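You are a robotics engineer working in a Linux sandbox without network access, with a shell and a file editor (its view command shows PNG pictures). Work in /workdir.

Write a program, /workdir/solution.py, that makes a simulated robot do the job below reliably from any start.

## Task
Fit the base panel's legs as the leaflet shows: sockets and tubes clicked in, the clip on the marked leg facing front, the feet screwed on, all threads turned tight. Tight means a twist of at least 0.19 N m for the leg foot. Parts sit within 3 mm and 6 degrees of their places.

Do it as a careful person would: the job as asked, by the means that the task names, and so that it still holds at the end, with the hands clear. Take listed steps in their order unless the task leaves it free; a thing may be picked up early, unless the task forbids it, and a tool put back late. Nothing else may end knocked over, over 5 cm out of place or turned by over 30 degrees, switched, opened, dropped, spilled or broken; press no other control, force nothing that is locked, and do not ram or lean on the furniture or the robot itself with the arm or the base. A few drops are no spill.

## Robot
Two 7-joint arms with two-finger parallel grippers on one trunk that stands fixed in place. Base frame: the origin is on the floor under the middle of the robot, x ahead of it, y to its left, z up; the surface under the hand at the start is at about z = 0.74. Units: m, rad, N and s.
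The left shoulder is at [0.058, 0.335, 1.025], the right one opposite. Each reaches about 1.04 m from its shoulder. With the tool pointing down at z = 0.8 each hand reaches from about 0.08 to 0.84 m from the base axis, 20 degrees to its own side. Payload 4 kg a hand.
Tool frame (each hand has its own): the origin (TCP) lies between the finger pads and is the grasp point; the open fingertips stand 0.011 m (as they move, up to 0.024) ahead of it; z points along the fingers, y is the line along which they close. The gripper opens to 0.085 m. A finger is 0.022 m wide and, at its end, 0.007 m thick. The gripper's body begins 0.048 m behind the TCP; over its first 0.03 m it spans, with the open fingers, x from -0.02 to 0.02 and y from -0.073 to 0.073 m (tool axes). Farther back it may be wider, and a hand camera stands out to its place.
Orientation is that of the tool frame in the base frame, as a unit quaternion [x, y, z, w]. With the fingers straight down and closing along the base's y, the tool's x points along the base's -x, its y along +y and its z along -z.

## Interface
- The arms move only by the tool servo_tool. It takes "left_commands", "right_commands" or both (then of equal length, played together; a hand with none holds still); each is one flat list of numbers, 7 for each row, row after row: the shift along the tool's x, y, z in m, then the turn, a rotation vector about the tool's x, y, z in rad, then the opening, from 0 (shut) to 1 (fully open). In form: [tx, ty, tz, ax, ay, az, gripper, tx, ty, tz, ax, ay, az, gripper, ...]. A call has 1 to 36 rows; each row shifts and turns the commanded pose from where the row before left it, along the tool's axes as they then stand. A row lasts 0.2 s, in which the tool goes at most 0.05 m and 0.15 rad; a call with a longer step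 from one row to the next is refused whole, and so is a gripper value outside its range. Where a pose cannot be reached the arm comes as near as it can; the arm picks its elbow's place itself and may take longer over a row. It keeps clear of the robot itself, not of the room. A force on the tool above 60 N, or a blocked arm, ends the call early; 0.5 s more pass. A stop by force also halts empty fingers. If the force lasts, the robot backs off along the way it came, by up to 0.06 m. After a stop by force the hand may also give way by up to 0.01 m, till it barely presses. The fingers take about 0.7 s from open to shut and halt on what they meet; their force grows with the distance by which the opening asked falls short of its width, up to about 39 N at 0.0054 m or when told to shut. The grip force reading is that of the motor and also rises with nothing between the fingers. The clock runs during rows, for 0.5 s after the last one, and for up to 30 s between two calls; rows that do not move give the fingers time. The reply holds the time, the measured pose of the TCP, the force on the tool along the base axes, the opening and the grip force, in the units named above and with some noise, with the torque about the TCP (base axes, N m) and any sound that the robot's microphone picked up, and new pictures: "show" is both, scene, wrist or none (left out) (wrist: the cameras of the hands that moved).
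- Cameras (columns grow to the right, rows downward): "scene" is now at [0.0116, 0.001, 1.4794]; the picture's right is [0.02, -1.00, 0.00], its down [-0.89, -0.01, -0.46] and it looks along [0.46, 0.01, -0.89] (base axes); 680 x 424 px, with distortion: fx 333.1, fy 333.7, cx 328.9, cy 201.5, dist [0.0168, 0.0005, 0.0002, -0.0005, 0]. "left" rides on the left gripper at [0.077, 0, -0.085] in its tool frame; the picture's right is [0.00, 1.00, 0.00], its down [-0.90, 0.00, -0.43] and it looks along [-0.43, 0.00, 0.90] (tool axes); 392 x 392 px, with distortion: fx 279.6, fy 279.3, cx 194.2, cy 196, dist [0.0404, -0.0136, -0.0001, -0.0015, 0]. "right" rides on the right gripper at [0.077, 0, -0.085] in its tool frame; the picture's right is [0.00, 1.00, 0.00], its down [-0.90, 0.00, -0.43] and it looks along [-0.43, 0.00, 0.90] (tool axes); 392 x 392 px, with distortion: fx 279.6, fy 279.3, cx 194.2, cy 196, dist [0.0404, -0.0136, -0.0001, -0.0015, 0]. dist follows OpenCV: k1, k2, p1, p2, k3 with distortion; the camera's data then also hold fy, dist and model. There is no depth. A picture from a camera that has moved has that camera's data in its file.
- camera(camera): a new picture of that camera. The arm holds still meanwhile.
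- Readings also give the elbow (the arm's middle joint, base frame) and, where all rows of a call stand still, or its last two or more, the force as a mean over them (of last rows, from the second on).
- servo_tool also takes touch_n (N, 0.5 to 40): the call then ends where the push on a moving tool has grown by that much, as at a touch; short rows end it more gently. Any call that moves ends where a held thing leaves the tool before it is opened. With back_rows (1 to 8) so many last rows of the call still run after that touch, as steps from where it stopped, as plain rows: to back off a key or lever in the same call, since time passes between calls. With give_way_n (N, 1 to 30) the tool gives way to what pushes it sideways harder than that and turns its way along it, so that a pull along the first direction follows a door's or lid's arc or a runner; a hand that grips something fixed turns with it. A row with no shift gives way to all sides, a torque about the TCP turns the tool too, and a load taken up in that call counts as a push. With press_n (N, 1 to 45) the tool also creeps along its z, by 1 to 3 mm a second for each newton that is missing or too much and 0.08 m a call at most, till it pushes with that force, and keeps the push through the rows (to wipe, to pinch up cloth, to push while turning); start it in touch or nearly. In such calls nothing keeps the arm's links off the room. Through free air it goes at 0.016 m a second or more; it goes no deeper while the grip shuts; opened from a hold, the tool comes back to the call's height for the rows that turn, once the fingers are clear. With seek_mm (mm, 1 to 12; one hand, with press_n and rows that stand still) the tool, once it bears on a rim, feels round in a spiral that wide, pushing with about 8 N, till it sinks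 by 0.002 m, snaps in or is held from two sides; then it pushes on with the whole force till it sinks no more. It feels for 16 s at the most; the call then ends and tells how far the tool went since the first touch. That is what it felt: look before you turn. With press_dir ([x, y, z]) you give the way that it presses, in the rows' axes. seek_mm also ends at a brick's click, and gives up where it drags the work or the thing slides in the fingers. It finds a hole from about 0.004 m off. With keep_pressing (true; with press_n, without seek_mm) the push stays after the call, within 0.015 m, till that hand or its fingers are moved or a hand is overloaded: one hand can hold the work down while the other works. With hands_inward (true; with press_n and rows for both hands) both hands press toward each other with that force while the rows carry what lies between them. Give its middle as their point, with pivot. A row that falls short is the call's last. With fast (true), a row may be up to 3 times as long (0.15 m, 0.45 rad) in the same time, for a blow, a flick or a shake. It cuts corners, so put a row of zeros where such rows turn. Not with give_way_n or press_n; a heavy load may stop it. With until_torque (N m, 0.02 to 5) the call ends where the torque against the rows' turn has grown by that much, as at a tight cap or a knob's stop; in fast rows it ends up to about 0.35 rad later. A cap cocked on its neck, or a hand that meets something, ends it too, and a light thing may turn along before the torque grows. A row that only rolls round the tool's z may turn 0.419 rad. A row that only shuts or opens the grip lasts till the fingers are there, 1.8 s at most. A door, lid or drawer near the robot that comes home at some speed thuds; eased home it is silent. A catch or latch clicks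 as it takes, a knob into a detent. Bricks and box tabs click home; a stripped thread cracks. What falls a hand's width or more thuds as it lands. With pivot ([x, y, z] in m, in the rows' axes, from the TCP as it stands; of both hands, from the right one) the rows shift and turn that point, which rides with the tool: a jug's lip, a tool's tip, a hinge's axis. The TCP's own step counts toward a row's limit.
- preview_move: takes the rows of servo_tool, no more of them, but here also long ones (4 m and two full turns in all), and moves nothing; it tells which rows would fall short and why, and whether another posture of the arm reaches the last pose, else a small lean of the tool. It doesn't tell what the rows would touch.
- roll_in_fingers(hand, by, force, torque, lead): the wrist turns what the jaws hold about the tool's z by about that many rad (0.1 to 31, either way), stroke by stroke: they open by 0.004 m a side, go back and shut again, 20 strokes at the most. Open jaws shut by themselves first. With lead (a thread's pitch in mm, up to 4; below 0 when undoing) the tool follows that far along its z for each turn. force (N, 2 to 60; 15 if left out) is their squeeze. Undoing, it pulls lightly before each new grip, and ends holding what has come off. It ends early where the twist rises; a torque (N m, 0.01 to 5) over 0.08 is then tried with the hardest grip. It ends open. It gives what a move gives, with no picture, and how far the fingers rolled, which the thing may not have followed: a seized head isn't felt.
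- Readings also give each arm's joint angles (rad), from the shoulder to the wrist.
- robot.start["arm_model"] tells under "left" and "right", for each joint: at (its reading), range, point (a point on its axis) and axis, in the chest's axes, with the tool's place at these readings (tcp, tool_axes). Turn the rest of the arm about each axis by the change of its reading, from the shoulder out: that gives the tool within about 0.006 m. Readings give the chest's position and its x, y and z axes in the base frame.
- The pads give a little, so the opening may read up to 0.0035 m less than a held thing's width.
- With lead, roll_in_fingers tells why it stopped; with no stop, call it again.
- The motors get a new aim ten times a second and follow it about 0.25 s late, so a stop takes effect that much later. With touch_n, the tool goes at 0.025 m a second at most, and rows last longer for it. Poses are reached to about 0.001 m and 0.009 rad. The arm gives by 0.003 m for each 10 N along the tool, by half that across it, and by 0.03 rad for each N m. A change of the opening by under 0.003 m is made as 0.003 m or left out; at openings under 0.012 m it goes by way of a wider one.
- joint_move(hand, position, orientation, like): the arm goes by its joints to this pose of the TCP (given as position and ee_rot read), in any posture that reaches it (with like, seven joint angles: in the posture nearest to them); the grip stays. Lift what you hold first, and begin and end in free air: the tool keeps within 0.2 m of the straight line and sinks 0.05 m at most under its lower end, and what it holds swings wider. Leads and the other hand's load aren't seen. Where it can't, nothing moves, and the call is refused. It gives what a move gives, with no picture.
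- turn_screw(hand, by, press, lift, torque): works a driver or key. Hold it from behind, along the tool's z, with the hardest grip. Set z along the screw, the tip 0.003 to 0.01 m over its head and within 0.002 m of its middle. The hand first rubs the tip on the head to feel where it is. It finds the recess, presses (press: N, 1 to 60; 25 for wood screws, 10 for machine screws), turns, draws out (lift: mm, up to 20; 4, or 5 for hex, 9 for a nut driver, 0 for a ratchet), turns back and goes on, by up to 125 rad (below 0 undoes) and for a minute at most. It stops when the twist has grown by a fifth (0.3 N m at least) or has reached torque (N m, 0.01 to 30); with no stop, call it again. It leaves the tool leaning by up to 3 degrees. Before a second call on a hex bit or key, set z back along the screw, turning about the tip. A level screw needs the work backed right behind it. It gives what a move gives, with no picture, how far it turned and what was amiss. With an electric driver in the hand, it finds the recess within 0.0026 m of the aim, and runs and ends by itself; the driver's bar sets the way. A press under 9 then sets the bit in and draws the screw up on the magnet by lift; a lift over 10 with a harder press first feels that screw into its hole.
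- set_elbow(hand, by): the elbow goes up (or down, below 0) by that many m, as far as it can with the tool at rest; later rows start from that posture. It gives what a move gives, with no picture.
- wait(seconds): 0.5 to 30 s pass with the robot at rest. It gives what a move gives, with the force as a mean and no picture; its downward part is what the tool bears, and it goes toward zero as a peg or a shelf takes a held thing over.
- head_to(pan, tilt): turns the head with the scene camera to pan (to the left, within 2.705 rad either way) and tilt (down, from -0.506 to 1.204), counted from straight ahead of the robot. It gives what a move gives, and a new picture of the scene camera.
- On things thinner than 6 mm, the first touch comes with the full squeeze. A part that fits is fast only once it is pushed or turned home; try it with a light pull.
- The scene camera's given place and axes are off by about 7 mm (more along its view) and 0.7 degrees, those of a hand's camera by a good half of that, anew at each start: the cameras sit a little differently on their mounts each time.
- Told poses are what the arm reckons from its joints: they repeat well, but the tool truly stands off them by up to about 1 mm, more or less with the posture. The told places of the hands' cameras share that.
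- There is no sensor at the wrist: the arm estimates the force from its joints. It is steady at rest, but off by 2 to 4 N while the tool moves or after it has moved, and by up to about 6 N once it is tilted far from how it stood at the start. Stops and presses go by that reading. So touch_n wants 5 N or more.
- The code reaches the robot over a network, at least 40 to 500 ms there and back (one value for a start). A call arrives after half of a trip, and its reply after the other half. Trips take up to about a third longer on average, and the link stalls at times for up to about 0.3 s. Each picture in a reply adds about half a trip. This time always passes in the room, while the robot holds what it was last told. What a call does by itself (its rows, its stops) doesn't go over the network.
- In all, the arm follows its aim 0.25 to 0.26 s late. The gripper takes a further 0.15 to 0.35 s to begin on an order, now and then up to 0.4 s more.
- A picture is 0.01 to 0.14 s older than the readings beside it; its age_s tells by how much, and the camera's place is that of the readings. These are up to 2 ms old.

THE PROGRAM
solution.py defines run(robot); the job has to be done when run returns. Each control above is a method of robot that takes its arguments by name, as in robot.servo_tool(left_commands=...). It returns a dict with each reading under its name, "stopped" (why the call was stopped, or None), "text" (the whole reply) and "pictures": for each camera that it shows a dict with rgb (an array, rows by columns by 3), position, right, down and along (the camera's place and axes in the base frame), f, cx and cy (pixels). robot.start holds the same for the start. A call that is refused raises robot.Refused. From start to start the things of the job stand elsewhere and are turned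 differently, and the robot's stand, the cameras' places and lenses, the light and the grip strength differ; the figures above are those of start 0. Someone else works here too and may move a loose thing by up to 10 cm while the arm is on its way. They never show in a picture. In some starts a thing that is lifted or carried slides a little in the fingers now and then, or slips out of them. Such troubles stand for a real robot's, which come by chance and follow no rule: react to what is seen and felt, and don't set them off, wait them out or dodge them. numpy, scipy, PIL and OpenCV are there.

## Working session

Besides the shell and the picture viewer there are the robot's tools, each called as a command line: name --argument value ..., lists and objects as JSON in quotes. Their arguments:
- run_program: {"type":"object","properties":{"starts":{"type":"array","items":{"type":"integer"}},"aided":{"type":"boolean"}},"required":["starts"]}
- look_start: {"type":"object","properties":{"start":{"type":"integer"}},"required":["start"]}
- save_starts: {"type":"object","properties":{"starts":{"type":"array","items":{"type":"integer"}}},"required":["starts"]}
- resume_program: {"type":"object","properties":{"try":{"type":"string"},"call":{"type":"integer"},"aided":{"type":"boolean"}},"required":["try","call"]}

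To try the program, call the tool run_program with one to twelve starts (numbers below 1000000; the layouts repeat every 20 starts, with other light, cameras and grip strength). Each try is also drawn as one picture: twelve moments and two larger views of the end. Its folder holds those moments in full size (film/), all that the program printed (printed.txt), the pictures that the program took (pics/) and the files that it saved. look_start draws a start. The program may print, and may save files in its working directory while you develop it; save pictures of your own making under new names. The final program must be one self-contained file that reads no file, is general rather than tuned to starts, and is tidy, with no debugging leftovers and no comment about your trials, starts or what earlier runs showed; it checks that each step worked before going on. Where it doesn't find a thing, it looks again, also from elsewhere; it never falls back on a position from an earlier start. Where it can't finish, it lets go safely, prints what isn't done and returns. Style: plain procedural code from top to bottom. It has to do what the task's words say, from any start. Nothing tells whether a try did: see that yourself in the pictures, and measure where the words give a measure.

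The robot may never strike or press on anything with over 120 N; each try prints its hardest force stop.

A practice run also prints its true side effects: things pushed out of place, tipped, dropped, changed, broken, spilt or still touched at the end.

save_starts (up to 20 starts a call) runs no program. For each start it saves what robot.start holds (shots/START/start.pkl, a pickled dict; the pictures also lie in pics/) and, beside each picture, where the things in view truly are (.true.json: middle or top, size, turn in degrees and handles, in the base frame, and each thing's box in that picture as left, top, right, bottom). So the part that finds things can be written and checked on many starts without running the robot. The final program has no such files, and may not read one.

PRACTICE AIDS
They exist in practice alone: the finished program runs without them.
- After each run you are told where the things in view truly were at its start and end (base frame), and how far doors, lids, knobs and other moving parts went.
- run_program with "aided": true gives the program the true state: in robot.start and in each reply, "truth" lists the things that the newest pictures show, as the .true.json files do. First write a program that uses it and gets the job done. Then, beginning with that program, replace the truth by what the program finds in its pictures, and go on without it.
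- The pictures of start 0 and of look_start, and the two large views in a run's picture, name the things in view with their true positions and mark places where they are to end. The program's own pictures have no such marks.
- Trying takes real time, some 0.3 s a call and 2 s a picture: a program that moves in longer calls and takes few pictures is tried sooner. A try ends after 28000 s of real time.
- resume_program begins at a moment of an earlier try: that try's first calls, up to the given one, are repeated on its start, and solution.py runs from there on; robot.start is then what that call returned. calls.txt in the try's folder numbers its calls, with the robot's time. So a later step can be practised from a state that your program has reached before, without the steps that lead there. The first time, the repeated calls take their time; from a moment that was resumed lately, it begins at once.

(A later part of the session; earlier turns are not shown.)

```bash
cd /workdir && cat src/e_find.py | sed -n 1,200p; cat dev/env.py dev/debug.py
```

```text
# ---------------------------------------------------------------- boards, leaflet and carton

def box_solid(box):
    return block(*np.outer(box["half"], (-1, 1)))


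def panel_box():
    return dict(pose=state["panel"] @ shift(z=-PANEL_THICKNESS / 2), half=np.r_[PANEL_HALF, PANEL_THICKNESS / 2])


def find_leaflet(view):
    """The leaflet's front face as a thick slab, or None."""
    def rim(margin):
        side = [[0, y * (0.21 + margin), z] for y in (-1, 1) for z in np.linspace(0.02, 0.2, 7)]
        return np.array(side + [[0, y, -margin] for y in np.linspace(-0.19, 0.19, 13)])

    lean = shift(x=LEAFLET_FACE[0, 0]) @ pitch(np.arctan2(-LEAFLET_FACE[0, 0], LEAFLET_FACE[2, 2]))
    pale = view["pale"] * ~silhouette(view, [box_solid(panel_box())], panel_box()["pose"], 2)
    places = block(np.arange(0.5, 1.0, 0.012), np.arange(-0.45, 0.45, 0.012), (state["table"],))
    best = (0.35, None)
    for angle in np.radians(np.arange(-40, 41, 4)):
        inner, outer = (sample(pale, project(view, places[:, None] + apply(spin(angle) @ lean, rim(margin))))
                        for margin in (-0.01, 0.015))
        score = (inner - outer).mean(axis=1)
        if score.max() > best[0]:
            best = (score.max(), shift(*places[score.argmax()]) @ spin(angle))
    if best[1] is None:
        return None
    pose = fit_pose([view], [("white", [LEAFLET_FACE])], best[1], [0.01, 0.01, 0, 0, 0, 0.05], (6, 4, 2))[0]
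    return dict(pose=pose @ lean @ shift(0.06, 0, 0.141), half=np.array([0.06, 0.21, 0.141]))


def find_table(view):
    """The wooden top that the panel lies on, as a box, and the cartons that stand on it."""
    cell = 0.005
    top = top_view(clear_of_furniture(view), state["table"], cell, ("red", "green", "blue"))
    places = unproject(top, np.dstack(np.indices(top["size"])[::-1]), state["table"])
    warm = (top["blue"] < 0.78 * top["red"]) & (top["red"] > 0.35) & ~top["hidden"]

    def areas(mask, size):
        thick = cv2.morphologyEx(mask.astype(np.uint8), cv2.MORPH_OPEN, np.ones((size, size)))
        count, labels = cv2.connectedComponents(thick)
        return [places[labels == label] for label in range(1, count)]

    def bounds(low, high):
        return dict(pose=shift(*(low + high) / 2), half=(high - low) / 2)

    wood = np.vstack([patch for patch in areas(warm & (top["green"] > 0.81 * top["red"]) & (top["red"] > 0.6), 4)
                      if norm(patch - state["panel"][:3, 3], axis=1).min() < 0.25])
    table = bounds(wood.min(axis=0) - 0.1 * UP, wood.max(axis=0))
    on_table = (np.abs(places - table["pose"][:3, 3]) < table["half"] - 0.02)[..., :2].all(axis=-1)
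    cardboard = warm & (top["green"] < 0.79 * top["red"]) & on_table & (places[..., 0] > 0.65)
    cartons = [bounds(patch.min(axis=0) - (0.005, 0.03, 0), patch.max(axis=0) + (0.1, 0.03, 0.2))
               for patch in areas(cardboard, 6) if len(patch) * cell ** 2 > 0.003]
    return table, cartons


def find_boards(view):
    """The square boards that the sockets and feet come on, each known by its four holes or the parts in them."""
    cell, height = 0.002, state["table"] + 0.025
    top = top_view(masked(clear_of_furniture(view), parts_mask(view, known_parts(), 2)), height, cell, ("red",))
    hollow = (top["red"] < 0.68 * cv2.medianBlur(np.uint8(np.clip(top["red"], 0, 2) * 100), 25) / 100) & ~top["hidden"]
    hollows = [(middle, area * cell ** 2) for middle, area in blobs(hollow)]
    holes = [unproject(top, middle, height) for middle, area in hollows if 1.2e-4 < area < 7e-4]
    small = [unproject(top, middle, height - 0.013) for middle, area in hollows if 2e-5 < area <= 1.2e-4]
    upright = {kind: [middle_of(part) for part in loose_parts(kind) if tilt(part["pose"]) < 0.1] for kind in COUNT}
    sockets = upright["socket"] + [(a + b) / 2 for a, b in itertools.combinations(small, 2)
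                                   if abs(norm(b - a) - 2 * PEG_X) < 0.005]
    spots = np.array(sockets + upright["foot"] + holes).reshape(-1, 3) * (1, 1, 0)
    options, boards = [], []
    for a, b in itertools.permutations(spots, 2):
        if abs(norm(b - a) - BOARD_PITCH) < 0.007 and covers(state["top"], a) and not covers(panel_box(), a):
            pose = shift(*(a + b) / 2) @ spin(np.arctan2(b[1] - a[1], b[0] - a[0])) @ shift(y=BOARD_PITCH / 2)
            gaps = norm(apply(pose, BOARD_HOLES)[:, None] - spots, axis=-1).min(axis=1)
            options.append((ramp(gaps, 0.015, 0).sum(), pose))
    for score, pose in sorted(options, key=lambda option: -option[0]):
        if score > 2.2 and all(norm((pose - board["pose"])[:2, 3]) > 2 * BOARD_HALF - 0.01 for board in boards):
            board = dict(pose=pose, half=np.array([BOARD_HALF, BOARD_HALF, 0.0125]))
            if sum(covers(board, spot) for spot in sockets) > 1:
                board["half"][2] = 0.006
            boards.append(dict(board, pose=shift(z=state["table"] + board["half"][2]) @ pose))
    return boards + [old for old in state["boards"] if not any(covers(board, old["pose"][:3, 3]) for board in boards)]


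def covers(box, point):
    return (np.abs(apply(inv(box["pose"]), [point])[0, :2]) < box["half"][:2]).all()


# ---------------------------------------------------------------- loose parts

CELL = 0.003
# How far a part may shift and turn in a fit, if it rests on a level top and if it may lean on something.
RESTING = (0.005, 0.005, 0.001, 0.005, 0.005, 0.15)
LEANING = (0.01, 0.01, 0.01, 0.3, 0.3, 0.3)


def middle_of(part):
    return apply(part["pose"], [MIDDLE[part["kind"]]])[0]


def spacing(part, other):
    return norm(middle_of(part) - middle_of(other))


def loose_parts(kind):
    return [part for part in state["loose"] if part["kind"] == kind]


def seat(kind, leg):
    """Where this kind of part sits on this leg when it is home."""
    return state["panel"] @ shift(*LEGS[leg] + SEAT_HEIGHT[kind] * UP)


def fitted_parts():
    return [dict(kind=kind, leg=leg, pose=seat(kind, leg) @ offset) for (kind, leg), offset in state["fitted"].items()]


def known_parts():
    return state["loose"] + fitted_parts()


def parts_mask(view, parts, margin):
    mask = np.zeros(view["size"], bool)
    for part in parts:
        mask |= silhouette(view, SOLIDS[part["kind"]], part["pose"])
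    return widen(mask, margin)


def supports(point):
    """The heights on which a part at this place may rest; a board's holes go nearly down to the table."""
    if covers(panel_box(), point):
        return [state["panel"][2, 3]]
    tops = [state["table"] + 2 * board["half"][2] for board in state["boards"] if covers(board, point)]
    return [state["table"] + 0.0025 * bool(tops)] + tops


def settle(kind, rot, point, support):
    """A part turned like this, with its middle over the point and its lowest corner on the support."""
    pose = frame(rot, point - rot @ MIDDLE[kind])
    return shift(z=support - apply(pose, np.vstack(SOLIDS[kind]))[:, 2].min()) @ pose


def clear_of(view, boxes):
    for box in boxes:
        view = masked(view, silhouette(view, [box_solid(box)], box["pose"], 2))
    return view


def clear_of_furniture(view):
    return clear_of(view, state["furniture"])


def patches(top, layer, thickness):
    """The pixels in the middles of those patches in a layer of a top view that are thick enough to be a part."""
    depth = cv2.distanceTransform(((top[layer] > 0.5) & ~top["hidden"]).astype(np.uint8), cv2.DIST_L2, 5) * CELL
    depth[widen(depth > 0.045, round(0.045 / CELL))] = 0
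    middles = []
    while depth.max() > thickness / 2:
        middles.append(cv2.minMaxLoc(depth)[3])
        cv2.circle(depth, middles[-1], round(0.03 / CELL), 0, -1)
    return middles


def black_guesses(top, pixel, kinds):
    """The resting parts whose silhouettes best match the dark patch at this pixel of a top view."""
    half, slack = 28, 12
    patch = dict(top, size=(2 * half + 1,) * 2, lens=top["lens"].copy())
    patch["lens"][:2, 2] -= np.array(pixel) - half
    seed = unproject(top, pixel, state["table"] + 0.025)
    rests, masks = [], []
    for kind, (level, support) in itertools.product(kinds, enumerate(supports(seed))):
        for roll, lean, headings, odds in RESTS[kind]:
            for rot in Rotation.from_euler("xyz", [(roll, lean, h) for h in headings], degrees=True).as_matrix():
                height = middle_of(dict(kind=kind, pose=settle(kind, rot, seed, support)))[2]
                pose = settle(kind, rot, unproject(top, pixel, height), support)
                inside = silhouette(patch, SOLIDS[kind], pose)
                rests.append((kind, (roll, lean, level), pose, height, odds - 0.1 * level))
                masks.append([inside / inside.sum(), (widen(inside, 2) & ~inside) / (widen(inside, 2) & ~inside).sum()])
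    masks = np.array(masks, np.float32).reshape(2 * len(rests), -1)
    total, seen = (sliding_window_view(np.pad(image, half + slack)[pixel[1]:, pixel[0]:], patch["size"])
                   [:2 * slack + 1, :2 * slack + 1].reshape(-1, masks.shape[1]).astype(np.float32) @ masks.T
                   for image in (top["dark"] * ~top["hidden"], ~top["hidden"]))
    means = (total + 0.4 * (1 - seen) ** 2) / (seen + (1 - seen) ** 2)
    scores = (means[:, 0::2] - means[:, 1::2]) * [rest[-1] for rest in rests]
    guesses = {}
    for number in np.argsort(-scores.max(axis=0)):
        kind, rest, pose, height, odds = rests[number]
        if scores[:, number].max() > max(0.4, scores.max() - 0.25) and len(guesses) < 5:
            offset = np.array(np.unravel_index(scores[:, number].argmax(), (2 * slack + 1,) * 2))[::-1] - slack
            moved = shift(*unproject(top, pixel + offset, height) - unproject(top, pixel, height)) @ pose
            guesses.setdefault((kind, rest), dict(kind=kind, pose=moved, odds=odds))
    return list(guesses.values())


def clip_guesses(view, each=3):
    """Places where a bright ring with a neck and a plate shows; so many each for the table, panel and boards."""
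    cell, guesses = 0.0015, []
    for box in [None, panel_box()] + state["boards"]:
        support = box["pose"][2, 3] + box["half"][2] if box else state["table"]
        top = top_view(masked(view, parts_mask(view, known_parts(), 0)), support + 0.019, cell, ("white",))
import sys,glob,pickle,time,os
sys.path.insert(0,'/workdir/dev')
from mont import mont
exec(''.join(open(f).read() for f in sorted(glob.glob('/workdir/src/[a-y]_*.py'))),globals())
np.set_printoptions(precision=4, suppress=True, linewidth=170)
def tool_of(r,h): return frame(Rotation.from_quat(r[h+'_ee_rot']).as_matrix(), r[h+'_position'])
def reset(): state.clear(); state.update(mounts={},casts={},table=0.74,fitted={},held=None,marked=None,failed=[],hand=None,pending=None)
def load010(s):
    L=pickle.load(open(f'/workdir/runs/010_start{s}/log.pkl','rb')); reset(); V=[]
    for e in L:
        c=e['cam']; v=make_view(c,e['pic'],*(() if c=='scene' else (tool_of(e['reading'],c),e['reading'][c+'_grip_width'])))
        v['tag']=e['tag']; v['truth']=e['truth']; V.append(v)
    return V
def show(view,items=(),scale=2,crop=None,hidden=True):
    im=np.clip(np.dstack([view['blue'],view['green'],view['red']])*190,0,255).astype(np.uint8)
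    if hidden: im[view['hidden']&~(cv2.erode(view['hidden'].astype(np.uint8),np.ones((3,3)))>0)]=(255,0,0)
    im=cv2.resize(im,None,fx=scale,fy=scale,interpolation=cv2.INTER_CUBIC)
    for faces,pose in items:
        rel=inv(camera_pose(view))@pose
        for layer,solids in faces:
            p,n=outline(view,solids,rel)
            if not len(p): continue
            uv=pinhole(view,apply(rel,p)); g,c=find_edges(view,layer,uv,n,2)
            for q,gg,cc in zip(uv,g,c): cv2.circle(im,tuple(int(k) for k in np.round(((q+.5)*scale-.5)*8)),6,(0,255,0) if cc>.3 and abs(gg)<0.6 else (0,0,255),-1,cv2.LINE_AA,3)
    if crop is not None:
        c,h=crop; im=cv2.getRectSubPix(im,(int(2*h*scale),)*2,tuple(float(k) for k in np.clip(c,0,np.array(view['size'][::-1])-1)*scale))
    return im
def calib(V):
    g=guess_panel(V[0]); state['panel']=fit_pose(V[:1],panel_faces(),g,[.02,.02,0,0,0,.1])[0]
    return calibrate([v for v in V if v['tag'] in('scene','cal')])
def true_parts(T):
    out=[]
    for t in T:
        k=t['name'].split()[-1]; c=np.array(t['centre']); y=np.radians(t['yaw']); ti=np.radians(t['tilt'])
        if k not in SOLIDS: continue
        if k=='tube': p=shift(*c)@spin(y)@pitch(-ti)@shift(z=-0.05)
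        elif k=='foot': p=shift(*c)@spin(y)@pitch(-ti)@shift(z=-0.024)
        elif k=='socket': p=shift(*c)@spin(y)@shift(z=-0.009)
        else: p=shift(*c)@spin(y)@shift(0,0.0102,-0.011)
        out.append(dict(kind=k,pose=p,tilt=t['tilt']))
    return out
def visible(v,pose,m=30):
    uv=project(v,pose[None,:3,3])[0]; return (uv>m).all() and (uv<np.array(v['size'][::-1])-m).all() and not is_hidden(v,uv[None])[0] and (inv(camera_pose(v))@pose)[2,3]>0.05
import json
def world_from_truth(s):
    th={}
    for c in ('scene','left','right'):
        for t in json.load(open(f'/workdir/shots/{s}/pics/000_{c}.true.json'))['things']: th[(t['name'],tuple(t['centre']))]=t
    T=list(th.values()); reset(); P=[t for t in T if 'panel' in t['name']][0]
    state.update(chest=np.array([0,0,1.025]),fitted={},panel=shift(*P['centre'])@shift(z=.009)@spin(np.radians(P['yaw'])),loose=true_parts(T),top=dict(pose=shift(.6,0,.7),half=np.array([.42,.62,.04])))
    state['boards']=[dict(pose=shift(*t['centre'])@spin(np.radians(t['yaw'])),half=np.array(t['size'])/2) for t in T if 'board' in t['name']]
    lf=[t for t in T if t['name']=='leaflet']; c,y=(lf[0]['centre'],lf[0]['yaw']) if lf else ([P['centre'][0]+(0.33 if abs(abs(P['yaw'])-90)>30 else 0.29),P['centre'][1]],-90)
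    lean = shift(x=LEAFLET_FACE[0, 0]) @ pitch(np.arctan2(-LEAFLET_FACE[0, 0], LEAFLET_FACE[2, 2]))
    state['furniture']=[dict(pose=shift(c[0],c[1],.74)@spin(np.radians(y+90))@lean@shift(0.06,0,0.141),half=np.array([0.06, 0.21, 0.141]))]
    for p in state['loose']: p.update(merit=1,odds=1,views=2)

def load(run):
    """log entries of a run, each with a function view() that rebuilds its view in the logged state"""
    D=pickle.load(open(f'/workdir/runs/{run}/log.pkl','rb'))
    fs=sorted(f for f in glob.glob(f'/workdir/runs/{run}/pics/*.png') if not os.path.basename(f).startswith('000')); fs.sort(key=lambda f:int(os.path.basename(f).split('_')[0]))
    J=[json.load(open(f[:-4]+'.json')) for f in fs]; k=0
    for e in D['log']:
        while not (fs[k].endswith(e['cam']+'.png') and norm(np.array(J[k]['position'])-e['pic']['position'])<2e-4): k+=1
        e['file']=fs[k]; k+=1
    return D['log']
import copy
def view_of(e,restore=True):
    if restore: state.clear(); state.update(copy.deepcopy(e['state']))
    c=e['cam']; pic=dict(e['pic'],rgb=cv2.imread(e['file'])[...,::-1])
    return make_view(c,pic,*(() if c=='scene' else (tool_of(e['reading'],c),e['reading'][c+'_grip_width'])))


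# ================================================================ development logging (not part of the final program)
import pickle as _pk, copy as _cp, time as _tm, base64 as _b64, zlib as _zl, traceback as _tb, sys as _sys
np.set_printoptions(precision=4, suppress=True, linewidth=170)
_D = dict(n=0, log=[], snaps={}, truth=None, out=[])
def _p(*a):
    _D['out'].append(f"{_D['n']:4d} {state['reading'].get('time',0):6.1f} " + ' '.join(str(x) for x in a))
def _snap(): return _cp.deepcopy({k: v for k, v in state.items() if k not in ('robot', 'reading')})
def _stack():
    return [f.name for f in _tb.extract_stack() if not f.name.startswith(('_', '<')) and f.name in globals() and f.name not in ('call', 'run')]
_call = call
def call(control, **a):
    _D['n'] += 1
    r = _call(control, **a)
    st = _stack()
    if r.get('truth') is not None and control == 'camera': _D['truth'] = r['truth']
    if control == 'camera':
        c = a['camera']
        _D['log'].append(dict(n=_D['n'], stack=st, cam=c, pic={k: v for k, v in r['pictures'][c].items() if k != 'rgb'}, truth=r.get('truth'), state=_snap(),
                              reading={k: v for k, v in state['reading'].items() if k.startswith(('left_', 'right_', 'time'))}))
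    elif state['hand']:
        extra = [l for l in r['text'].split('\n') if not l.startswith(('left_', 'right_', 'chest', 'head', 'time', 'left joints', 'right joints'))]
        opt = {k: v for k, v in a.items() if k in ('touch_n', 'press_n', 'seek_mm', 'until_torque')}
        if extra or opt or 'screw_home' in st or 'press' in st:
            _p('  ', '/'.join(st[-3:-1]), opt, 'p', reading('position'), 'F', reading('ft_force'), 'M', reading('moment'), 'w', reading('grip_width'), 'j7', reading('joint angles')[6], [e[:400] for e in extra])
    return r
def _near(kind, pos):
    c = [t for t in (_D['truth'] or []) if t['name'].endswith(kind)]
    return min(c, key=lambda t: norm(t['centre'] - pos)) if c else None
_REF = {'socket': (0, 0, 0.009), 'tube': (0, 0, 0.05), 'clip': (0, -0.0098, 0.011), 'foot': (0, 0, 0.024)}
def _err(kind, pose, axes=np.eye(3)):
    c = apply(pose, [_REF[kind]])[0]; t = _near(kind, c)
    if t is None: return ''
    return f"err {(axes.T @ (c - t['centre']) * 1e3).round(1)} tilt {np.degrees(tilt(pose)):.1f}/{t['tilt']}" + (f" yaw {np.degrees(wrap(heading(pose) - np.radians(t['yaw']), np.pi * (1 + (kind == 'clip')))):.1f}" if kind in ('socket', 'clip') else '')
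def _wrap(name, before=None, after=None):
    f = globals()[name]
    def _w(*a, **k):
        x = before(*a, **k) if before else None
        try: r = f(*a, **k)
        except Setback as e:
            _p('!!', name, e); raise
        if after: after(x, r, *a, **k)
        return r
    globals()[name] = _w
def _fn(kind):
    _D['snaps'][_D['n']] = _snap(); _p('=====', kind, 'loose', ''.join(p['kind'][0] for p in state['loose']), f'cpu {_tm.process_time():.0f}'); _save()
_wrap('fit_next', _fn)
_wrap('take', lambda part, legs, g: _p('take', g['hand'], middle_of(part), f"tilt {np.degrees(tilt(part['pose'])):.0f} leg {g['leg']} cost {g['total']:.1f}"))
_wrap('locate', None, lambda x, r, part, views: _p('locate', len(views), f"merit {r['merit']:.2f}", _err(r['kind'], r['pose']), 'n', len(state['loose'])))
_wrap('close_on', None, lambda x, r, kind, g: _p('grip', f"slant {np.degrees(slant(g['tool'])):.0f} lean {np.degrees(slant(g['grip'])):.0f} w {reading('grip_width')} f {reading('grip_force')}", (tool_pose() - g['tool'])[:3, 3] * 1e3))
def _sg(x, r, view):
    h = state['held']; d = (h['grip'] @ inv(x))
    _p('see_grip d', ((h['grip'] - x)[:3, 3] * 1e3).round(1), np.degrees(rotvec(d[:3, :3])).round(1), _err(h['kind'], view['tool'] @ h['grip'], view['tool'][:3, :3]))
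_wrap('see_grip', lambda view: state['held']['grip'].copy(), _sg)
def _tp(x, r, view):
    t = _near('panel', x[:3, 3]); P = state['panel']
    _p('panel d', ((P - x)[:2, 3] * 1e3).round(1), f'{np.degrees(wrap(heading(P) - heading(x))):.1f}', *(('err', ((P[:2, 3] - t['centre'][:2]) * 1e3).round(1), f"{np.degrees(wrap(heading(P) - np.radians(t['yaw']))):.1f}") if t else ()))
_wrap('track_panel', lambda view: state['panel'].copy(), _tp)
_wrap('see_seat', None, lambda x, r, view, kind, leg: _p('seat', leg, ((r - seat(kind, leg))[:2, 3] * 1e3).round(1), r[:3, 3]))
def _si(leg, twist, feel_round): _D['snaps'][_D['n']] = _snap(); _p('set_in', leg, f'{np.degrees(twist):.0f}')
_wrap('set_in', _si, lambda x, r, leg, twist, feel_round: _p('set_in ->', r, f"h {height_over(seat(state['held']['kind'], leg)) * 1e3:.1f}"))
def _go(x, r, goal):
    q = reading('joint angles'); m = posture(state['hand'], goal); s = SIDE[state['hand']]
    if _D['n'] - x > 2 or abs(wrap(q[6] - m[3])) > 0.5: _p('go calls', _D['n'] - x, 'q', q, 'model', np.round(m, 2))
def _pl(x, r, poses, **o):
    e = inv(poses[-1]) @ tool_pose(); st = _stack()
    if not o and (norm(e[:3, 3]) > 0.0025 or norm(rotvec(e[:3, :3])) > 0.02) and 'press' not in st:
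        _p('  off', '/'.join(st[-2:]), len(poses), (e[:3, 3] * 1e3).round(1), rotvec(e[:3, :3]).round(3), 'q0', x, 'q', reading('joint angles'), 'model', np.round(posture(state['hand'], poses[-1]), 2), poses[-1][:3, 3].round(3), poses[-1][:3, 2].round(2))
_wrap('play', lambda poses, **o: reading('joint angles'), _pl)
_wrap('go', lambda goal: _D['n'], _go)
def _st(x, r, view, kind, leg):
    t = _near(kind, apply(seat(kind, leg), [_REF[kind]])[0]); P = _near('panel', state['panel'][:3, 3])
    _p('standing', kind, leg, view['name'], None if r is None else f"z {r[2, 3] * 1e3:.1f} yaw {np.degrees(heading(r)):.1f}", *(('true z', round(t['centre'][2], 4), 'yaw', np.round(np.degrees(wrap(np.radians(t['yaw'] - P['yaw']))), 1)) if t and P else ()))
_wrap('standing', None, _st)
_wrap('feels_tight', None, lambda x, r, idle: _p('feels_tight', r, f"idle {idle:.2f} M {reading('moment')[2]:.2f}", {k: round(v[2, 3] / THREAD_LEAD, 1) for k, v in state['fitted'].items() if v[2, 3]}))
_wrap('hover', None, lambda x, r, leg, twist: _p('hover', f"slant {np.degrees(slant(state['aim'])):.0f}", ((tool_pose() @ state['held']['grip'])[:3, 3] - seat(state['held']['kind'], leg)[:3, 3]).round(3)))
_wrap('calibrate', None, lambda x, r, views: _p('calibrate', len(views), f'{r:.2f}', state['panel'][:3, 3]))
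for _n in ('put_down', 'survey', 'grip_standing', 'make_fast', 'click_home', 'screw_home', 'look_at', 'back_off'):
    if _n in globals():
        _wrap(_n, None if _n == 'look_at' else (lambda *a, _n=_n, **k: (_D['snaps'].__setitem__(_D['n'], _snap()), _p(_n))))
def _save():
    open('trace.txt', 'w').write('\n'.join(_D['out']) + '\n')
    _pk.dump(dict(log=_D['log'], snaps=_D['snaps']), open('log.pkl', 'wb'))
_run = run
def run(robot):
    try:
        if 'RESUME' in globals():
            state.update(_pk.loads(_zl.decompress(_b64.b64decode(RESUME))), robot=robot, reading=dict(robot.start)); _D['n'] = RESUME_N
            if 'left_position' not in robot.start: call('wait', seconds=0.5)
            resumed()
        else: _run(robot)
    except Exception:
        _p(_tb.format_exc()); print(_tb.format_exc()[-900:])
    finally:
        _p('end', sorted(state['fitted']), f'cpu {_tm.process_time():.0f}'); _save()
        print('fitted', len(state['fitted']), 't', state['reading']['time'], 'calls', _D['n'])
def _ex(x, r, kind, point):
    near = [p for p in state['loose'] if norm(middle_of(p) - point) < 0.07]
    t = _near(kind, point)
    _p('examine', kind, point.round(3), [(p['kind'], round(p['merit'], 2), _err(p['kind'], p['pose'])) for p in near], 'true', t and (np.round(t['centre'], 3), t['tilt']))
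_wrap('examine', lambda kind, point: _D['snaps'].__setitem__(_D['n'], _snap()), _ex)
def _sv(x, r, kind, thorough):
    T = [t for t in (_D.get('scene') or []) if t['name'].endswith(kind) and not any(norm(np.array(t['centre']) - apply(p['pose'], [_REF[kind]])[0]) < 0.01 for p in fitted_parts())]
    _p('surveyed', kind, [(middle_of(p).round(3).tolist(), round(p['merit'], 2), round(np.degrees(tilt(p['pose'])))) for p in loose_parts(kind)], 'true', [(np.round(t['centre'], 3).tolist(), t['tilt']) for t in T])
_wrap('survey', None, _sv)
_wrap('look_over_table', None, lambda x, r: _D.__setitem__('scene', _D['truth']))
```

```bash
cd /workdir && cat src/g_plan.py src/h_move.py; ls runs | tail -15; ls runs/029_start34 | head; tail -40 runs/029_start34/trace.txt
```

```text
# ---------------------------------------------------------------- choosing grasps

# Where the pads take a part: the point between them in the part's frame, how far behind the fingertips
# it lies, the part's width there, the turns of the grasp round its axis in degrees, and a cost.
# A makeshift hold serves to move the part, but not to fit it.
MAKESHIFT = 3
ANY_TURN, SQUARE_TURNS = range(0, 360, 15), range(0, 360, 90)
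HOLDS = {
    "socket": [((0, 0, 0.0185), 0.012, 0.042, SQUARE_TURNS, 0), ((0, 0, 0.022), 0.012, 0.042, SQUARE_TURNS, 0.2),
               ((0, 0, 0.02), 0.006, 0.042, SQUARE_TURNS, 0.6), ((0, 0, 0.002), 0.01, 0.056, SQUARE_TURNS, MAKESHIFT)],
    "tube": [((0, 0, 0.064), 0.019, 0.033, ANY_TURN, 0), ((0, 0, 0.078), 0.019, 0.033, ANY_TURN, 0.1),
             ((0, 0, 0.064), 0.007, 0.033, ANY_TURN, 0.3), ((0, 0, 0.048), 0.007, 0.033, ANY_TURN, 0.6),
             ((0, 0, 0.08), 0.007, 0.033, ANY_TURN, 0.6), ((0, 0, 0.022), 0.007, 0.032, ANY_TURN, MAKESHIFT)],
    "clip": [((0, -0.0097, 0.014), 0.009, 0.0605, (0, 180), 0),
             ((0, -0.0097, 0.005), 0.009, 0.0605, (0, 180), MAKESHIFT),
             ((0, 0, 0.013), 0.009, 0.0412, (90, 270), MAKESHIFT),
             ((0, -0.038, 0.005), 0.008, 0.044, (90, 270), MAKESHIFT + 2)],
    "foot": [((0, 0, 0.0455), 0.016, 0.058, ANY_TURN, 0), ((0, 0, 0.0455), 0.009, 0.058, ANY_TURN, 0.3),
             ((0, 0, 0.028), 0.007, 0.035, ANY_TURN, MAKESHIFT)],
}
SPARE_OPENING = 0.014
MOUTH_HEIGHT = {"socket": 0.01, "tube": 0.023, "clip": 0.077, "foot": 0.022}
CLIP_DROP = 0.016
HOVER = 0.025
APPROACH = 0.07
AWKWARD, DETOUR = 4.5, 2.0
TIPS_UPRIGHT = 1.12  # the tilt up to which a flat part that is set on its edge falls back on its base


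def upright_roll(part):
    """The part's pose, with a round part rolled about its axis so that its y axis lies level."""
    pose = part["pose"]
    if part["kind"] in ("tube", "foot") and 0.05 < tilt(pose) < np.pi - 0.05:
        return pose @ spin(np.arctan2(pose[2, 1], pose[2, 0]))
    return pose


def grasps(part, hands, others, spare=SPARE_OPENING):
    """Ways to take the part: the hand, the part's pose in the tool's frame, its width there and a cost.

    Where there is no room for the fingers, they come less widely opened.
    """
    pose, things, found = upright_roll(part), obstacles(others), []
    for point, depth, width, turns, cost in HOLDS[part["kind"]]:
        rolls, leans, _ = np.radians(block(turns, range(-180, 180, 6), (0,))).T
        tools = pose @ shift(*point) @ spin(rolls) @ frame(DOWN) @ pitch(-leans) @ shift(z=depth - fingertip(width))
        tools = tools[(tools[:, 2, 2] < -0.45) & (np.abs(tools[:, 2, 1]) < 0.25 + 0.2 * (part["kind"] == "socket"))]
        for hand in hands:
            costs = cost + np.maximum(strain(hand, tools), strain(hand, shift(z=APPROACH) @ tools))
            ways, costs = tools[np.isfinite(costs)], costs[np.isfinite(costs)]
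            if not len(ways):
                continue
            balls = hand_balls(width + spare)
            descent = np.array([shift(z=rise) @ ways for rise in (0, 0.015, 0.03, 0.05, APPROACH)])
            costs += burden(clearance(balls, descent, things[1:]).min(axis=0), 0.012, 0.002)
            costs += 0.2 * burden(np.minimum(clearance(balls, descent, part_obstacles(part)).min(axis=0),
                                             clearance(hand_balls(width), ways, things[:1])), 0.003, 0.0015)
            costs += slant(ways) ** 2 + 4 * np.abs(ways[:, 2, 1])
            found += [dict(hand=hand, tool=way, grip=inv(way) @ pose, width=width, spare=spare, cost=total,
                           fits=cost < MAKESHIFT) for way, total in zip(ways, costs) if np.isfinite(total)]
    if not found and spare == SPARE_OPENING:
        return grasps(part, hands, others, spare / 2)
    return sorted(found, key=lambda grasp: grasp["cost"])


def placing_costs(hand, tools, width, rise, things):
    """The cost of bringing the tool down to each of these poses from that far above, and of letting go there."""
    costs = np.maximum(strain(hand, tools), strain(hand, shift(z=rise) @ tools))
    ok = np.isfinite(costs)
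    if ok.any():
        descent = np.array([shift(z=share * rise) @ tools[ok] for share in (0, 0.5, 1)])
        costs[ok] += burden(clearance(hand_balls(width + SPARE_OPENING), descent, things).min(axis=0), 0.02, 0.004)
    return costs


def fittings(kind, leg, grasp):
    """The turns of the part about its leg in which this grasp can fit it, with their costs."""
    turns = np.radians(np.arange(0, 360, {"socket": 180, "clip": 360}.get(kind, 15)))
    seats = seat(kind, leg) @ shift(z=CLIP_DROP * (kind == "clip")) @ spin(turns)
    tools = seats @ inv(grasp["grip"])
    things = obstacles([part for part in known_parts() if part.get("leg") != leg])[2:]
    costs = placing_costs(grasp["hand"], tools, grasp["width"], MOUTH_HEIGHT[kind] + HOVER, things)
    body = hand_balls(grasp["width"])
    costs += burden(clearance(body[body[:, 2] < -0.05], tools, [panel_box()]), 0.02, 0.008)
    eyes = apply(tools, [LENS])[:, 0]
    beyond = seats[:, :3, 3] + unit((seats[:, :3, 3] - eyes) * (1, 1, 0)) * 0.07
    costs += 0.4 * np.array([not covers(panel_box(), point) for point in beyond])
    return turns, costs + 3 * slant(tools) ** 2


def free_spots(hand, others):
    """Level places with room around them, on the table or on the panel, the handiest first."""
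    spots = block(np.arange(0.28, 0.7, 0.03), np.arange(-0.48, 0.49, 0.03), (0,))
    spots[:, 2] = [supports(spot)[0] for spot in spots]
    rings = np.vstack([disc(radius, 0.01)[::2] for radius in (0.01, 0.04, 0.07)])
    free = clearance(np.c_[rings, np.full(len(rings), 0.006)], frame(pos=spots), obstacles(others)) > 0.002
    level = [all(covers(state["top"], edge) and covers(panel_box(), edge) == covers(panel_box(), spot)
                 for edge in spot + disc(0.07, 0)[::6]) for spot in spots]
    spots = spots[free & level]
    if not len(spots):
        raise Setback("there is no free place on the table")
    return spots[np.argsort(norm(spots[:, :2] - (0.42, 0.2 * SIDE[hand]), axis=1))][:40:4]


def regrasp_costs(kind, grasp, poses, things):
    """The cost of taking the part up again from each of these poses, with the hand leaning halfway toward its axis."""
    fingers = -unit(1.1 * UP + poses[:, :3, 2] - 0.16 * poses[:, :3, 1])
    across = unit(np.cross((poses @ inv(grasp["grip"]))[:, :3, 1], fingers))
    points = apply(poses, [HOLDS[kind][0][0]])[:, 0]
    tools = frame(np.stack([across, np.cross(fingers, across), fingers], axis=-1), points)
    return np.minimum(*(placing_costs(grasp["hand"], way, grasp["width"], APPROACH, things)
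                        + burden((apply(way, [LENS])[:, 0] - points)[:, 2], 0.03, 0.005)
                        for way in (tools, tools @ spin(np.pi))))


def restings(kind, grasp, spots, others):
    """The poses in which this grasp can put the part down, with costs that favour an easy next grasp.

    As a last resort the part is set on an edge, as upright as may be, and tips over when it is let go.
    Where the fingers reach below it, it falls a little.
    """
    rests = [settle(kind, rot, np.zeros(3), 0)
             for rot in (frame(DOWN) @ pitch(np.radians((-60, 0, 60))) @ grasp["grip"])[:, :3, :3]]
    rests = [(rest, 2 * MAKESHIFT + 20 * (tilt(rest) > TIPS_UPRIGHT) + 8 * np.sin(tilt(rest))) for rest in rests]
    for roll, lean, _, _ in RESTS[kind]:
        rest = settle(kind, Rotation.from_euler("xy", (roll, lean), degrees=True).as_matrix(), np.zeros(3), 0)
        rolled = rest @ spin(np.radians(np.arange(0, 360, {"socket": 180, "clip": 360}.get(kind, 5))))
        tools = rolled @ inv(grasp["grip"])
        best = np.argmin(tools[:, 2, 2] + 3 * np.abs(tools[:, 2, 1]))
        if tools[best, 2, 2] < -0.4:
            rests.append((rolled[best], 0))
    balls, turns, poses, costs = hand_balls(grasp["width"]), spin(np.radians(np.arange(0, 360, 30))), [], []
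    for rest, cost in rests:
        fall = max(0.002 - (apply(rest @ inv(grasp["grip"]), balls[:, :3])[:, 2] - balls[:, 3]).min(), 0)
        poses += [shift(*spot + fall * UP) @ turned @ rest for spot in spots for turned in turns]
        costs += [cost + 2 * tilt(rest) + 400 * fall] * (len(spots) * len(turns))
    poses, things = np.array(poses), obstacles(others)[2:]
    tools = poses @ inv(grasp["grip"])
    costs = np.array(costs) + slant(tools) ** 2 + placing_costs(grasp["hand"], tools, grasp["width"], APPROACH, things)
    costs += burden(clearance(balls, tools, [panel_box()]), 0.002, 0.001)
    return poses, costs + np.minimum(regrasp_costs(kind, grasp, poses, things), 3)


def choose_grasp(part, legs, hands, near=None):
    """The cheapest grasp with which the part can go straight to one of these legs, or None.

    Where there is none, or only an awkward one, the grasp is for putting the part down in a better way, and
    has no leg. A grasp near a given tool pose is preferred, and one near a grasp that has failed is avoided.
    """
    kind, others = part["kind"], [other for other in known_parts() if other is not part]
    options = grasps(part, hands, others)
    for grasp in options:
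        grasp["cost"] += 0.6 * (grasp["hand"] != state["hand"])
        grasp["cost"] += 0 if near is None else np.dot((20, 2), apart(near, grasp["tool"]))
        grasp["cost"] += 1.5 * sum(np.dot((30, 1.5), apart(failed, grasp["tool"])) < 1 for failed in state["failed"])
    options.sort(key=lambda grasp: grasp["cost"])
    best = dict(total=np.inf)
    for grasp in options:
        lean = slant(grasp["grip"])
        if grasp["fits"] and lean < 1.65 and grasp["cost"] + 3 * lean ** 2 < best["total"]:
            for leg in legs:
                total = grasp["cost"] + fittings(kind, leg, grasp)[1].min()
                best = dict(grasp, leg=leg, total=total) if total < best["total"] else best
    if best["total"] > AWKWARD:
        spots, tried = {hand: free_spots(hand, others) for hand in hands}, set()
        hopes = [DETOUR + grasp["cost"] + min(slant(grasp["grip"]) ** 2, np.pi) for grasp in options]
        for hope, grasp in sorted(zip(hopes, options), key=lambda pair: pair[0]):
            way = (grasp["hand"], *grasp["grip"][:3, 2:].round(3).ravel())
            if hope < best["total"] and way not in tried and len(tried) < 150:
                tried.add(way)
                total = DETOUR + grasp["cost"] + restings(kind, grasp, spots[grasp["hand"]], others)[1].min()
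                best = dict(grasp, leg=None, total=total) if total < best["total"] else best
    return best if np.isfinite(best["total"]) else None
# ---------------------------------------------------------------- moving; one hand works while the other is parked

# Stations high over the table for the left hand: x, y, the twist in degrees, and the arm's posture there.
READY = (0.42, 0.32, 70, [-0.39, 0.66, -1.0, 1.43, 0.56, 1.35, 1.3])
PARKED = (0.27, 0.62, 120, [-1.3, 0.1, -0.4, 1.75, 0.0, 1.3, 1.7])
SAFE_HEIGHT = 1.08


def call(control, **arguments):
    robot = state["robot"]
    try:
        reply = getattr(robot, control)(**arguments)
    except robot.Refused as refusal:
        raise Setback(f"{control} was refused ({refusal})") from None
    state["reading"].update(reply)
    state["clicked"] |= "heard: snap" in reply["text"]
    held = state["held"]
    if held and ("left the tool" in (reply.get("stopped") or "")
                 or state["reading"][held["hand"] + "_grip_width"] < held["width"] - 0.015):
        state.update(held=None, aim=tool_pose() if state["hand"] else None)
        raise Setback(f"the {held['kind']} has slipped out of the fingers")
    return reply


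def reading(name):
    return np.asarray(state["reading"][f"{state['hand']}_{name}"])


def tool_pose():
    return frame(Rotation.from_quat(reading("ee_rot")).as_matrix(), reading("position"))


def balls_now():
    return hand_balls(state["held"]["width"] if state["held"] else state["opening"], state["held"])


def aim_after(asked, stopped):
    """The pose that the next rows start from. Friction leaves the measured orientation off it by a little."""
    tool = tool_pose()
    lag = rotvec(asked[:3, :3].T @ tool[:3, :3])
    reset = norm(lag) > 0.02 or "measured one" in (stopped or "")
    return frame(asked[:3, :3] @ turn(lag * (1 if reset else 0.15)), tool[:3, 3])


def play(poses, **options):
    """Leads the tool through the poses, a row each. Returns why it stopped early, or None."""
    for first in range(0, len(poses), 36):
        chain = np.concatenate([[state["aim"]], poses[first:first + 36]])
        steps = inv(chain[:-1]) @ chain[1:]
        rows = np.c_[steps[:, :3, 3], rotvec(steps[:, :3, :3]), np.full(len(steps), state["opening"] / FULL_OPENING)]
        stopped = call("servo_tool", **{state["hand"] + "_commands": rows.ravel().tolist()}, **options)["stopped"]
        state["aim"] = aim_after(chain[-1], stopped)
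        if stopped:
            return stopped
    return None


def set_grip(width):
    state["opening"] = min(width, FULL_OPENING)
    play([state["aim"]])


def slide(goal, step=0.025, **options):
    """Moves the tool straight to the goal and lets it come to rest. Returns why it stopped early, or None."""
    return play(np.concatenate([glide(state["aim"], goal, step=step), [goal]]), **options)


def lift(height, step=0.025):
    slide(within_reach(state["hand"], np.array([shift(z=height) @ state["aim"]]))[0], step)


def go(goal):
    """Takes the tool to the goal through free air."""
    for _ in range(3):
        route = find_route(state["hand"], state["aim"], goal, reading("joint angles")[6], balls_now())
        if route is None:
            raise Setback("there is no free way for the hand")
        legs = zip([state["aim"], *route], [*route, goal])
        if "force" in (play(np.concatenate([glide(start, end, step=0.048) for start, end in legs])) or ""):
            raise Setback("the hand has bumped into something")
        distance, angle = apart(goal, tool_pose())
        if distance < 0.006 and angle < 0.03:
            return
    raise Setback("the hand has fallen short of its goal")


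def easiest(tools, costs, balls):
    """The cheapest of these tool poses among those that are in reach and in free air."""
    costs = costs + strain(state["hand"], tools) + burden(clearance(balls, tools, obstacles()), 0.03, 0.008)
    if not np.isfinite(costs.min()):
        raise Setback("the hand has no room there")
    return tools[costs.argmin()]


def station_pose(station):
    (x, y, twist, _), side = station, SIDE[state["hand"]]
    return shift(x, y * side, SAFE_HEIGHT) @ spin(np.radians(twist) * side) @ frame(DOWN)


def swing_to(station):
    """Takes the arm to a station by its joints, which also sets its elbow right."""
    tool = station_pose(station)
    call("joint_move", hand=state["hand"], position=tool[:3, 3].tolist(),
         orientation=Rotation.from_matrix(tool[:3, :3]).as_quat().tolist(), like=station[3])
    state["aim"] = aim_after(tool, None)


def withdraw():
    """Takes the working hand up and away from the things on the table."""
    try:
        go(station_pose(READY))
    except Setback:
        lift(max(SAFE_HEIGHT - state["aim"][2, 3], 0))


def park():
    """Takes the working hand, if there is one, out of the way to the robot's side."""
    if state["hand"]:
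        withdraw()
        swing_to(PARKED)
        state["hand"] = None


def use_hand(hand):
    """Makes this the working hand; unless it holds a part, it opens as it moves."""
    if hand != state["hand"]:
        park()
        state["hand"] = hand
        swing_to(READY)
    elif reading("joint angles")[1] < 0:
        withdraw()
        swing_to(READY)
    if not state["held"]:
        state["opening"] = FULL_OPENING
026_start50
027_start41
028_start42
029_start32
029_start33
029_start34
029_start35
029_start36
029_start37
029_start38
029_start39
029_start47
029_start52
029_start69
029_start70
calls.txt
film
film.png
log.pkl
pics
printed.txt
solution.py
trace.txt
 511 1322.9    shut_on/set_grip {} p [ 0.2887 -0.2089  0.904 ] F [-1.1 -1.1  4. ] M [ 0.38 -0.42 -0.01] w 0.0572 j7 1.503 []
 512 1330.4    screw_home/roll_tool {'until_torque': 0.9} p [ 0.289  -0.2091  0.9012] F [2.2 0.  3.5] M [0.01 0.   0.19] w 0.0572 j7 -1.513 []
 513 1331.7    let_go/set_grip {} p [ 0.2879 -0.2092  0.9001] F [ 0.1 -0.9  0.6] M [0.18 0.01 0.24] w 0.0727 j7 -1.518 []
 514 1335.5    screw_home/roll_tool {} p [ 0.2889 -0.2088  0.9   ] F [-0.6 -0.7  0.9] M [ 0.16 -0.29  0.11] w 0.0727 j7 1.484 []
 515 1337.5    shut_on/set_grip {} p [ 0.2889 -0.2088  0.9003] F [-0.8 -1.1  1.1] M [ 0.21 -0.32  0.07] w 0.0572 j7 1.478 []
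 516 1343.9    screw_home/roll_tool {'until_torque': 0.9} p [ 0.2886 -0.2087  0.8975] F [ 0.8 -0.4  0.7] M [ 0.04 -0.19  0.03] w 0.0572 j7 -1.506 []
 517 1345.2    let_go/set_grip {} p [ 0.2886 -0.2088  0.8975] F [ 0.8 -2.3  0.9] M [ 0.38 -0.07  0.05] w 0.072 j7 -1.513 []
 518 1349.0    screw_home/roll_tool {} p [ 0.2883 -0.2088  0.8972] F [-0.5  0.2  1.5] M [ 0.06 -0.06  0.16] w 0.0716 j7 1.499 []
 519 1351.0    shut_on/set_grip {} p [ 0.2883 -0.2088  0.8975] F [1.1 0.3 1.1] M [0.04 0.12 0.17] w 0.0576 j7 1.499 []
 520 1357.7    screw_home/roll_tool {'until_torque': 0.9} p [ 0.2891 -0.2089  0.8949] F [ 0.6 -0.8  0.9] M [ 0.19 -0.22  0.22] w 0.0576 j7 -1.529 []
 521 1359.0    let_go/set_grip {} p [ 0.2883 -0.2092  0.8948] F [-0.5 -1.7  0.5] M [ 0.38 -0.15  0.2 ] w 0.072 j7 -1.529 []
 522 1362.9    screw_home/roll_tool {} p [ 0.2885 -0.2092  0.894 ] F [-1.1 -1.5  0.3] M [ 0.44 -0.43  0.  ] w 0.072 j7 1.48 []
 523 1364.6    shut_on/set_grip {} p [ 0.2887 -0.2089  0.8951] F [-2.  -0.6  3.1] M [ 0.27 -0.56 -0.04] w 0.0576 j7 1.478 []
 524 1371.1    screw_home/roll_tool {'until_torque': 0.9} p [ 0.289  -0.2092  0.8922] F [-0.8 -1.   5. ] M [ 0.3  -0.13  0.07] w 0.0576 j7 -1.543 []
 525 1372.4    let_go/set_grip {} p [ 0.2879 -0.209   0.8913] F [-0.1 -2.   0.2] M [0.5  0.   0.05] w 0.072 j7 -1.539 []
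 526 1376.2    screw_home/roll_tool {} p [ 0.2886 -0.2093  0.8912] F [ 0.1 -0.4  1.2] M [ 0.2  -0.17  0.27] w 0.072 j7 1.503 []
 527 1378.2    shut_on/set_grip {} p [ 0.2885 -0.2092  0.8916] F [-0.3 -0.1  1.1] M [ 0.21 -0.18  0.24] w 0.0576 j7 1.499 []
 528 1383.1    screw_home/roll_tool {'until_torque': 0.9} p [ 0.2891 -0.2086  0.8898] F [ 0.9 -0.1  0.7] M [ 0.39 -0.15  0.09] w 0.0576 j7 -0.681 []
 529 1390.6    screw_home/roll_tool {'until_torque': 0.45, 'press_n': 8} p [ 0.2891 -0.2085  0.8894] F [ 2.  -1.7  6.4] M [ 0.18 -0.04  0.08] w 0.0576 j7 -1.004 []
 530 1398.9    screw_home/roll_tool {'until_torque': 0.45, 'press_n': 8} p [ 0.2891 -0.2085  0.889 ] F [ 1.5 -2.5  6.8] M [ 0.13 -0.25  0.08] w 0.0576 j7 -1.344 []
 531 1404.4    screw_home/roll_tool {'until_torque': 0.45, 'press_n': 8} p [ 0.289  -0.2086  0.8887] F [ 0.4 -3.2  9.5] M [ 0.1  -0.14  0.02] w 0.0576 j7 -1.613 []
 532 1406.1    let_go/set_grip {} p [ 0.2891 -0.2087  0.8888] F [-0.1 -1.1  0.6] M [ 0.13 -0.14 -0.05] w 0.072 j7 -1.609 []
 533 1409.5    screw_home/roll_tool {} p [ 0.2888 -0.2094  0.8859] F [ 0.4 -1.6  1.2] M [ 0.23 -0.12  0.15] w 0.072 j7 0.991 []
 533 1409.5   off screw_home/roll_tool 9 [ 0.1 -0.8  2.9] [ 0.002  0.001 -0.002] q0 [-0.333  0.265 -0.967  2.292  0.34   0.724 -1.609] q [-0.483  1.028 -1.82   2.292  1.005  1.391  0.991] model [ 0.31 -0.38  0.74  1.86] [ 0.289 -0.209  0.889] [ 0. -0. -1.]
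 534 1411.3    shut_on/set_grip {} p [ 0.289  -0.2089  0.8864] F [0.6 0.  0.7] M [ 0.07 -0.12  0.15] w 0.0576 j7 0.99 []
 535 1420.3    screw_home/roll_tool {'until_torque': 0.45, 'press_n': 8} p [ 0.289  -0.2086  0.8861] F [ 0.5 -1.5  6.9] M [ 0.04 -0.03  0.23] w 0.0576 j7 0.6 []
 536 1427.8    screw_home/roll_tool {'until_torque': 0.45, 'press_n': 8} p [ 0.2888 -0.2086  0.8858] F [ 0.2 -3.1  6.7] M [0.25 0.05 0.32] w 0.0576 j7 0.23 []
 537 1433.2    screw_home/roll_tool {'until_torque': 0.45, 'press_n': 8} p [ 0.2886 -0.2086  0.8856] F [ 1.5 -1.1  0.5] M [0.27 0.11 0.19] w 0.0576 j7 0.051 ['stopped in row 20 (right hand): the torque grew by the amount asked; the commanded pose is now the measured one']
 538 1434.3    screw_home/feels_tight {} p [ 0.2887 -0.2087  0.8856] F [ 1.4 -1.2  0.7] M [0.24 0.1  0.31] w 0.0576 j7 0.051 []
 539 1435.2    screw_home/feels_tight {} p [ 0.2887 -0.2087  0.8856] F [ 1.6 -1.5  0.8] M [0.22 0.12 0.88] w 0.0576 j7 0.051 []
 539 1435.2 feels_tight True idle 0.08 M 0.88 {('foot', 3): np.float64(0.1)}
 542 1438.2 panel d [-0.1  0. ] -0.1 err [-0.4  0.3] 0.5
 542 1438.2 standing foot 3 right z 0.2 yaw 0.0 true z 0.865 yaw 113.0
 543 1441.5 go calls 1 q [-0.846  0.866 -1.951  1.599  0.826  1.84   0.916] model [ 0.51 -0.21  1.43  1.63]
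 547 1453.0 panel d [ 0.4 -0.3] -0.0 err [ 0.1 -0.1] 0.4
 547 1453.0 standing clip 2 left None true z 0.797 yaw 19.0
 549 1458.1 panel d [-0.1  0.2] -0.0 err [-0.1  0.1] 0.4
 549 1458.1 standing clip 2 left None true z 0.797 yaw 19.0
 549 1458.1 back_off
 552 1466.9 end [('clip', 2), ('foot', 0), ('foot', 1), ('foot', 2), ('foot', 3), ('socket', 0), ('socket', 1), ('socket', 2), ('socket', 3), ('tube', 0), ('tube', 1), ('tube', 2), ('tube', 3)] cpu 91
```

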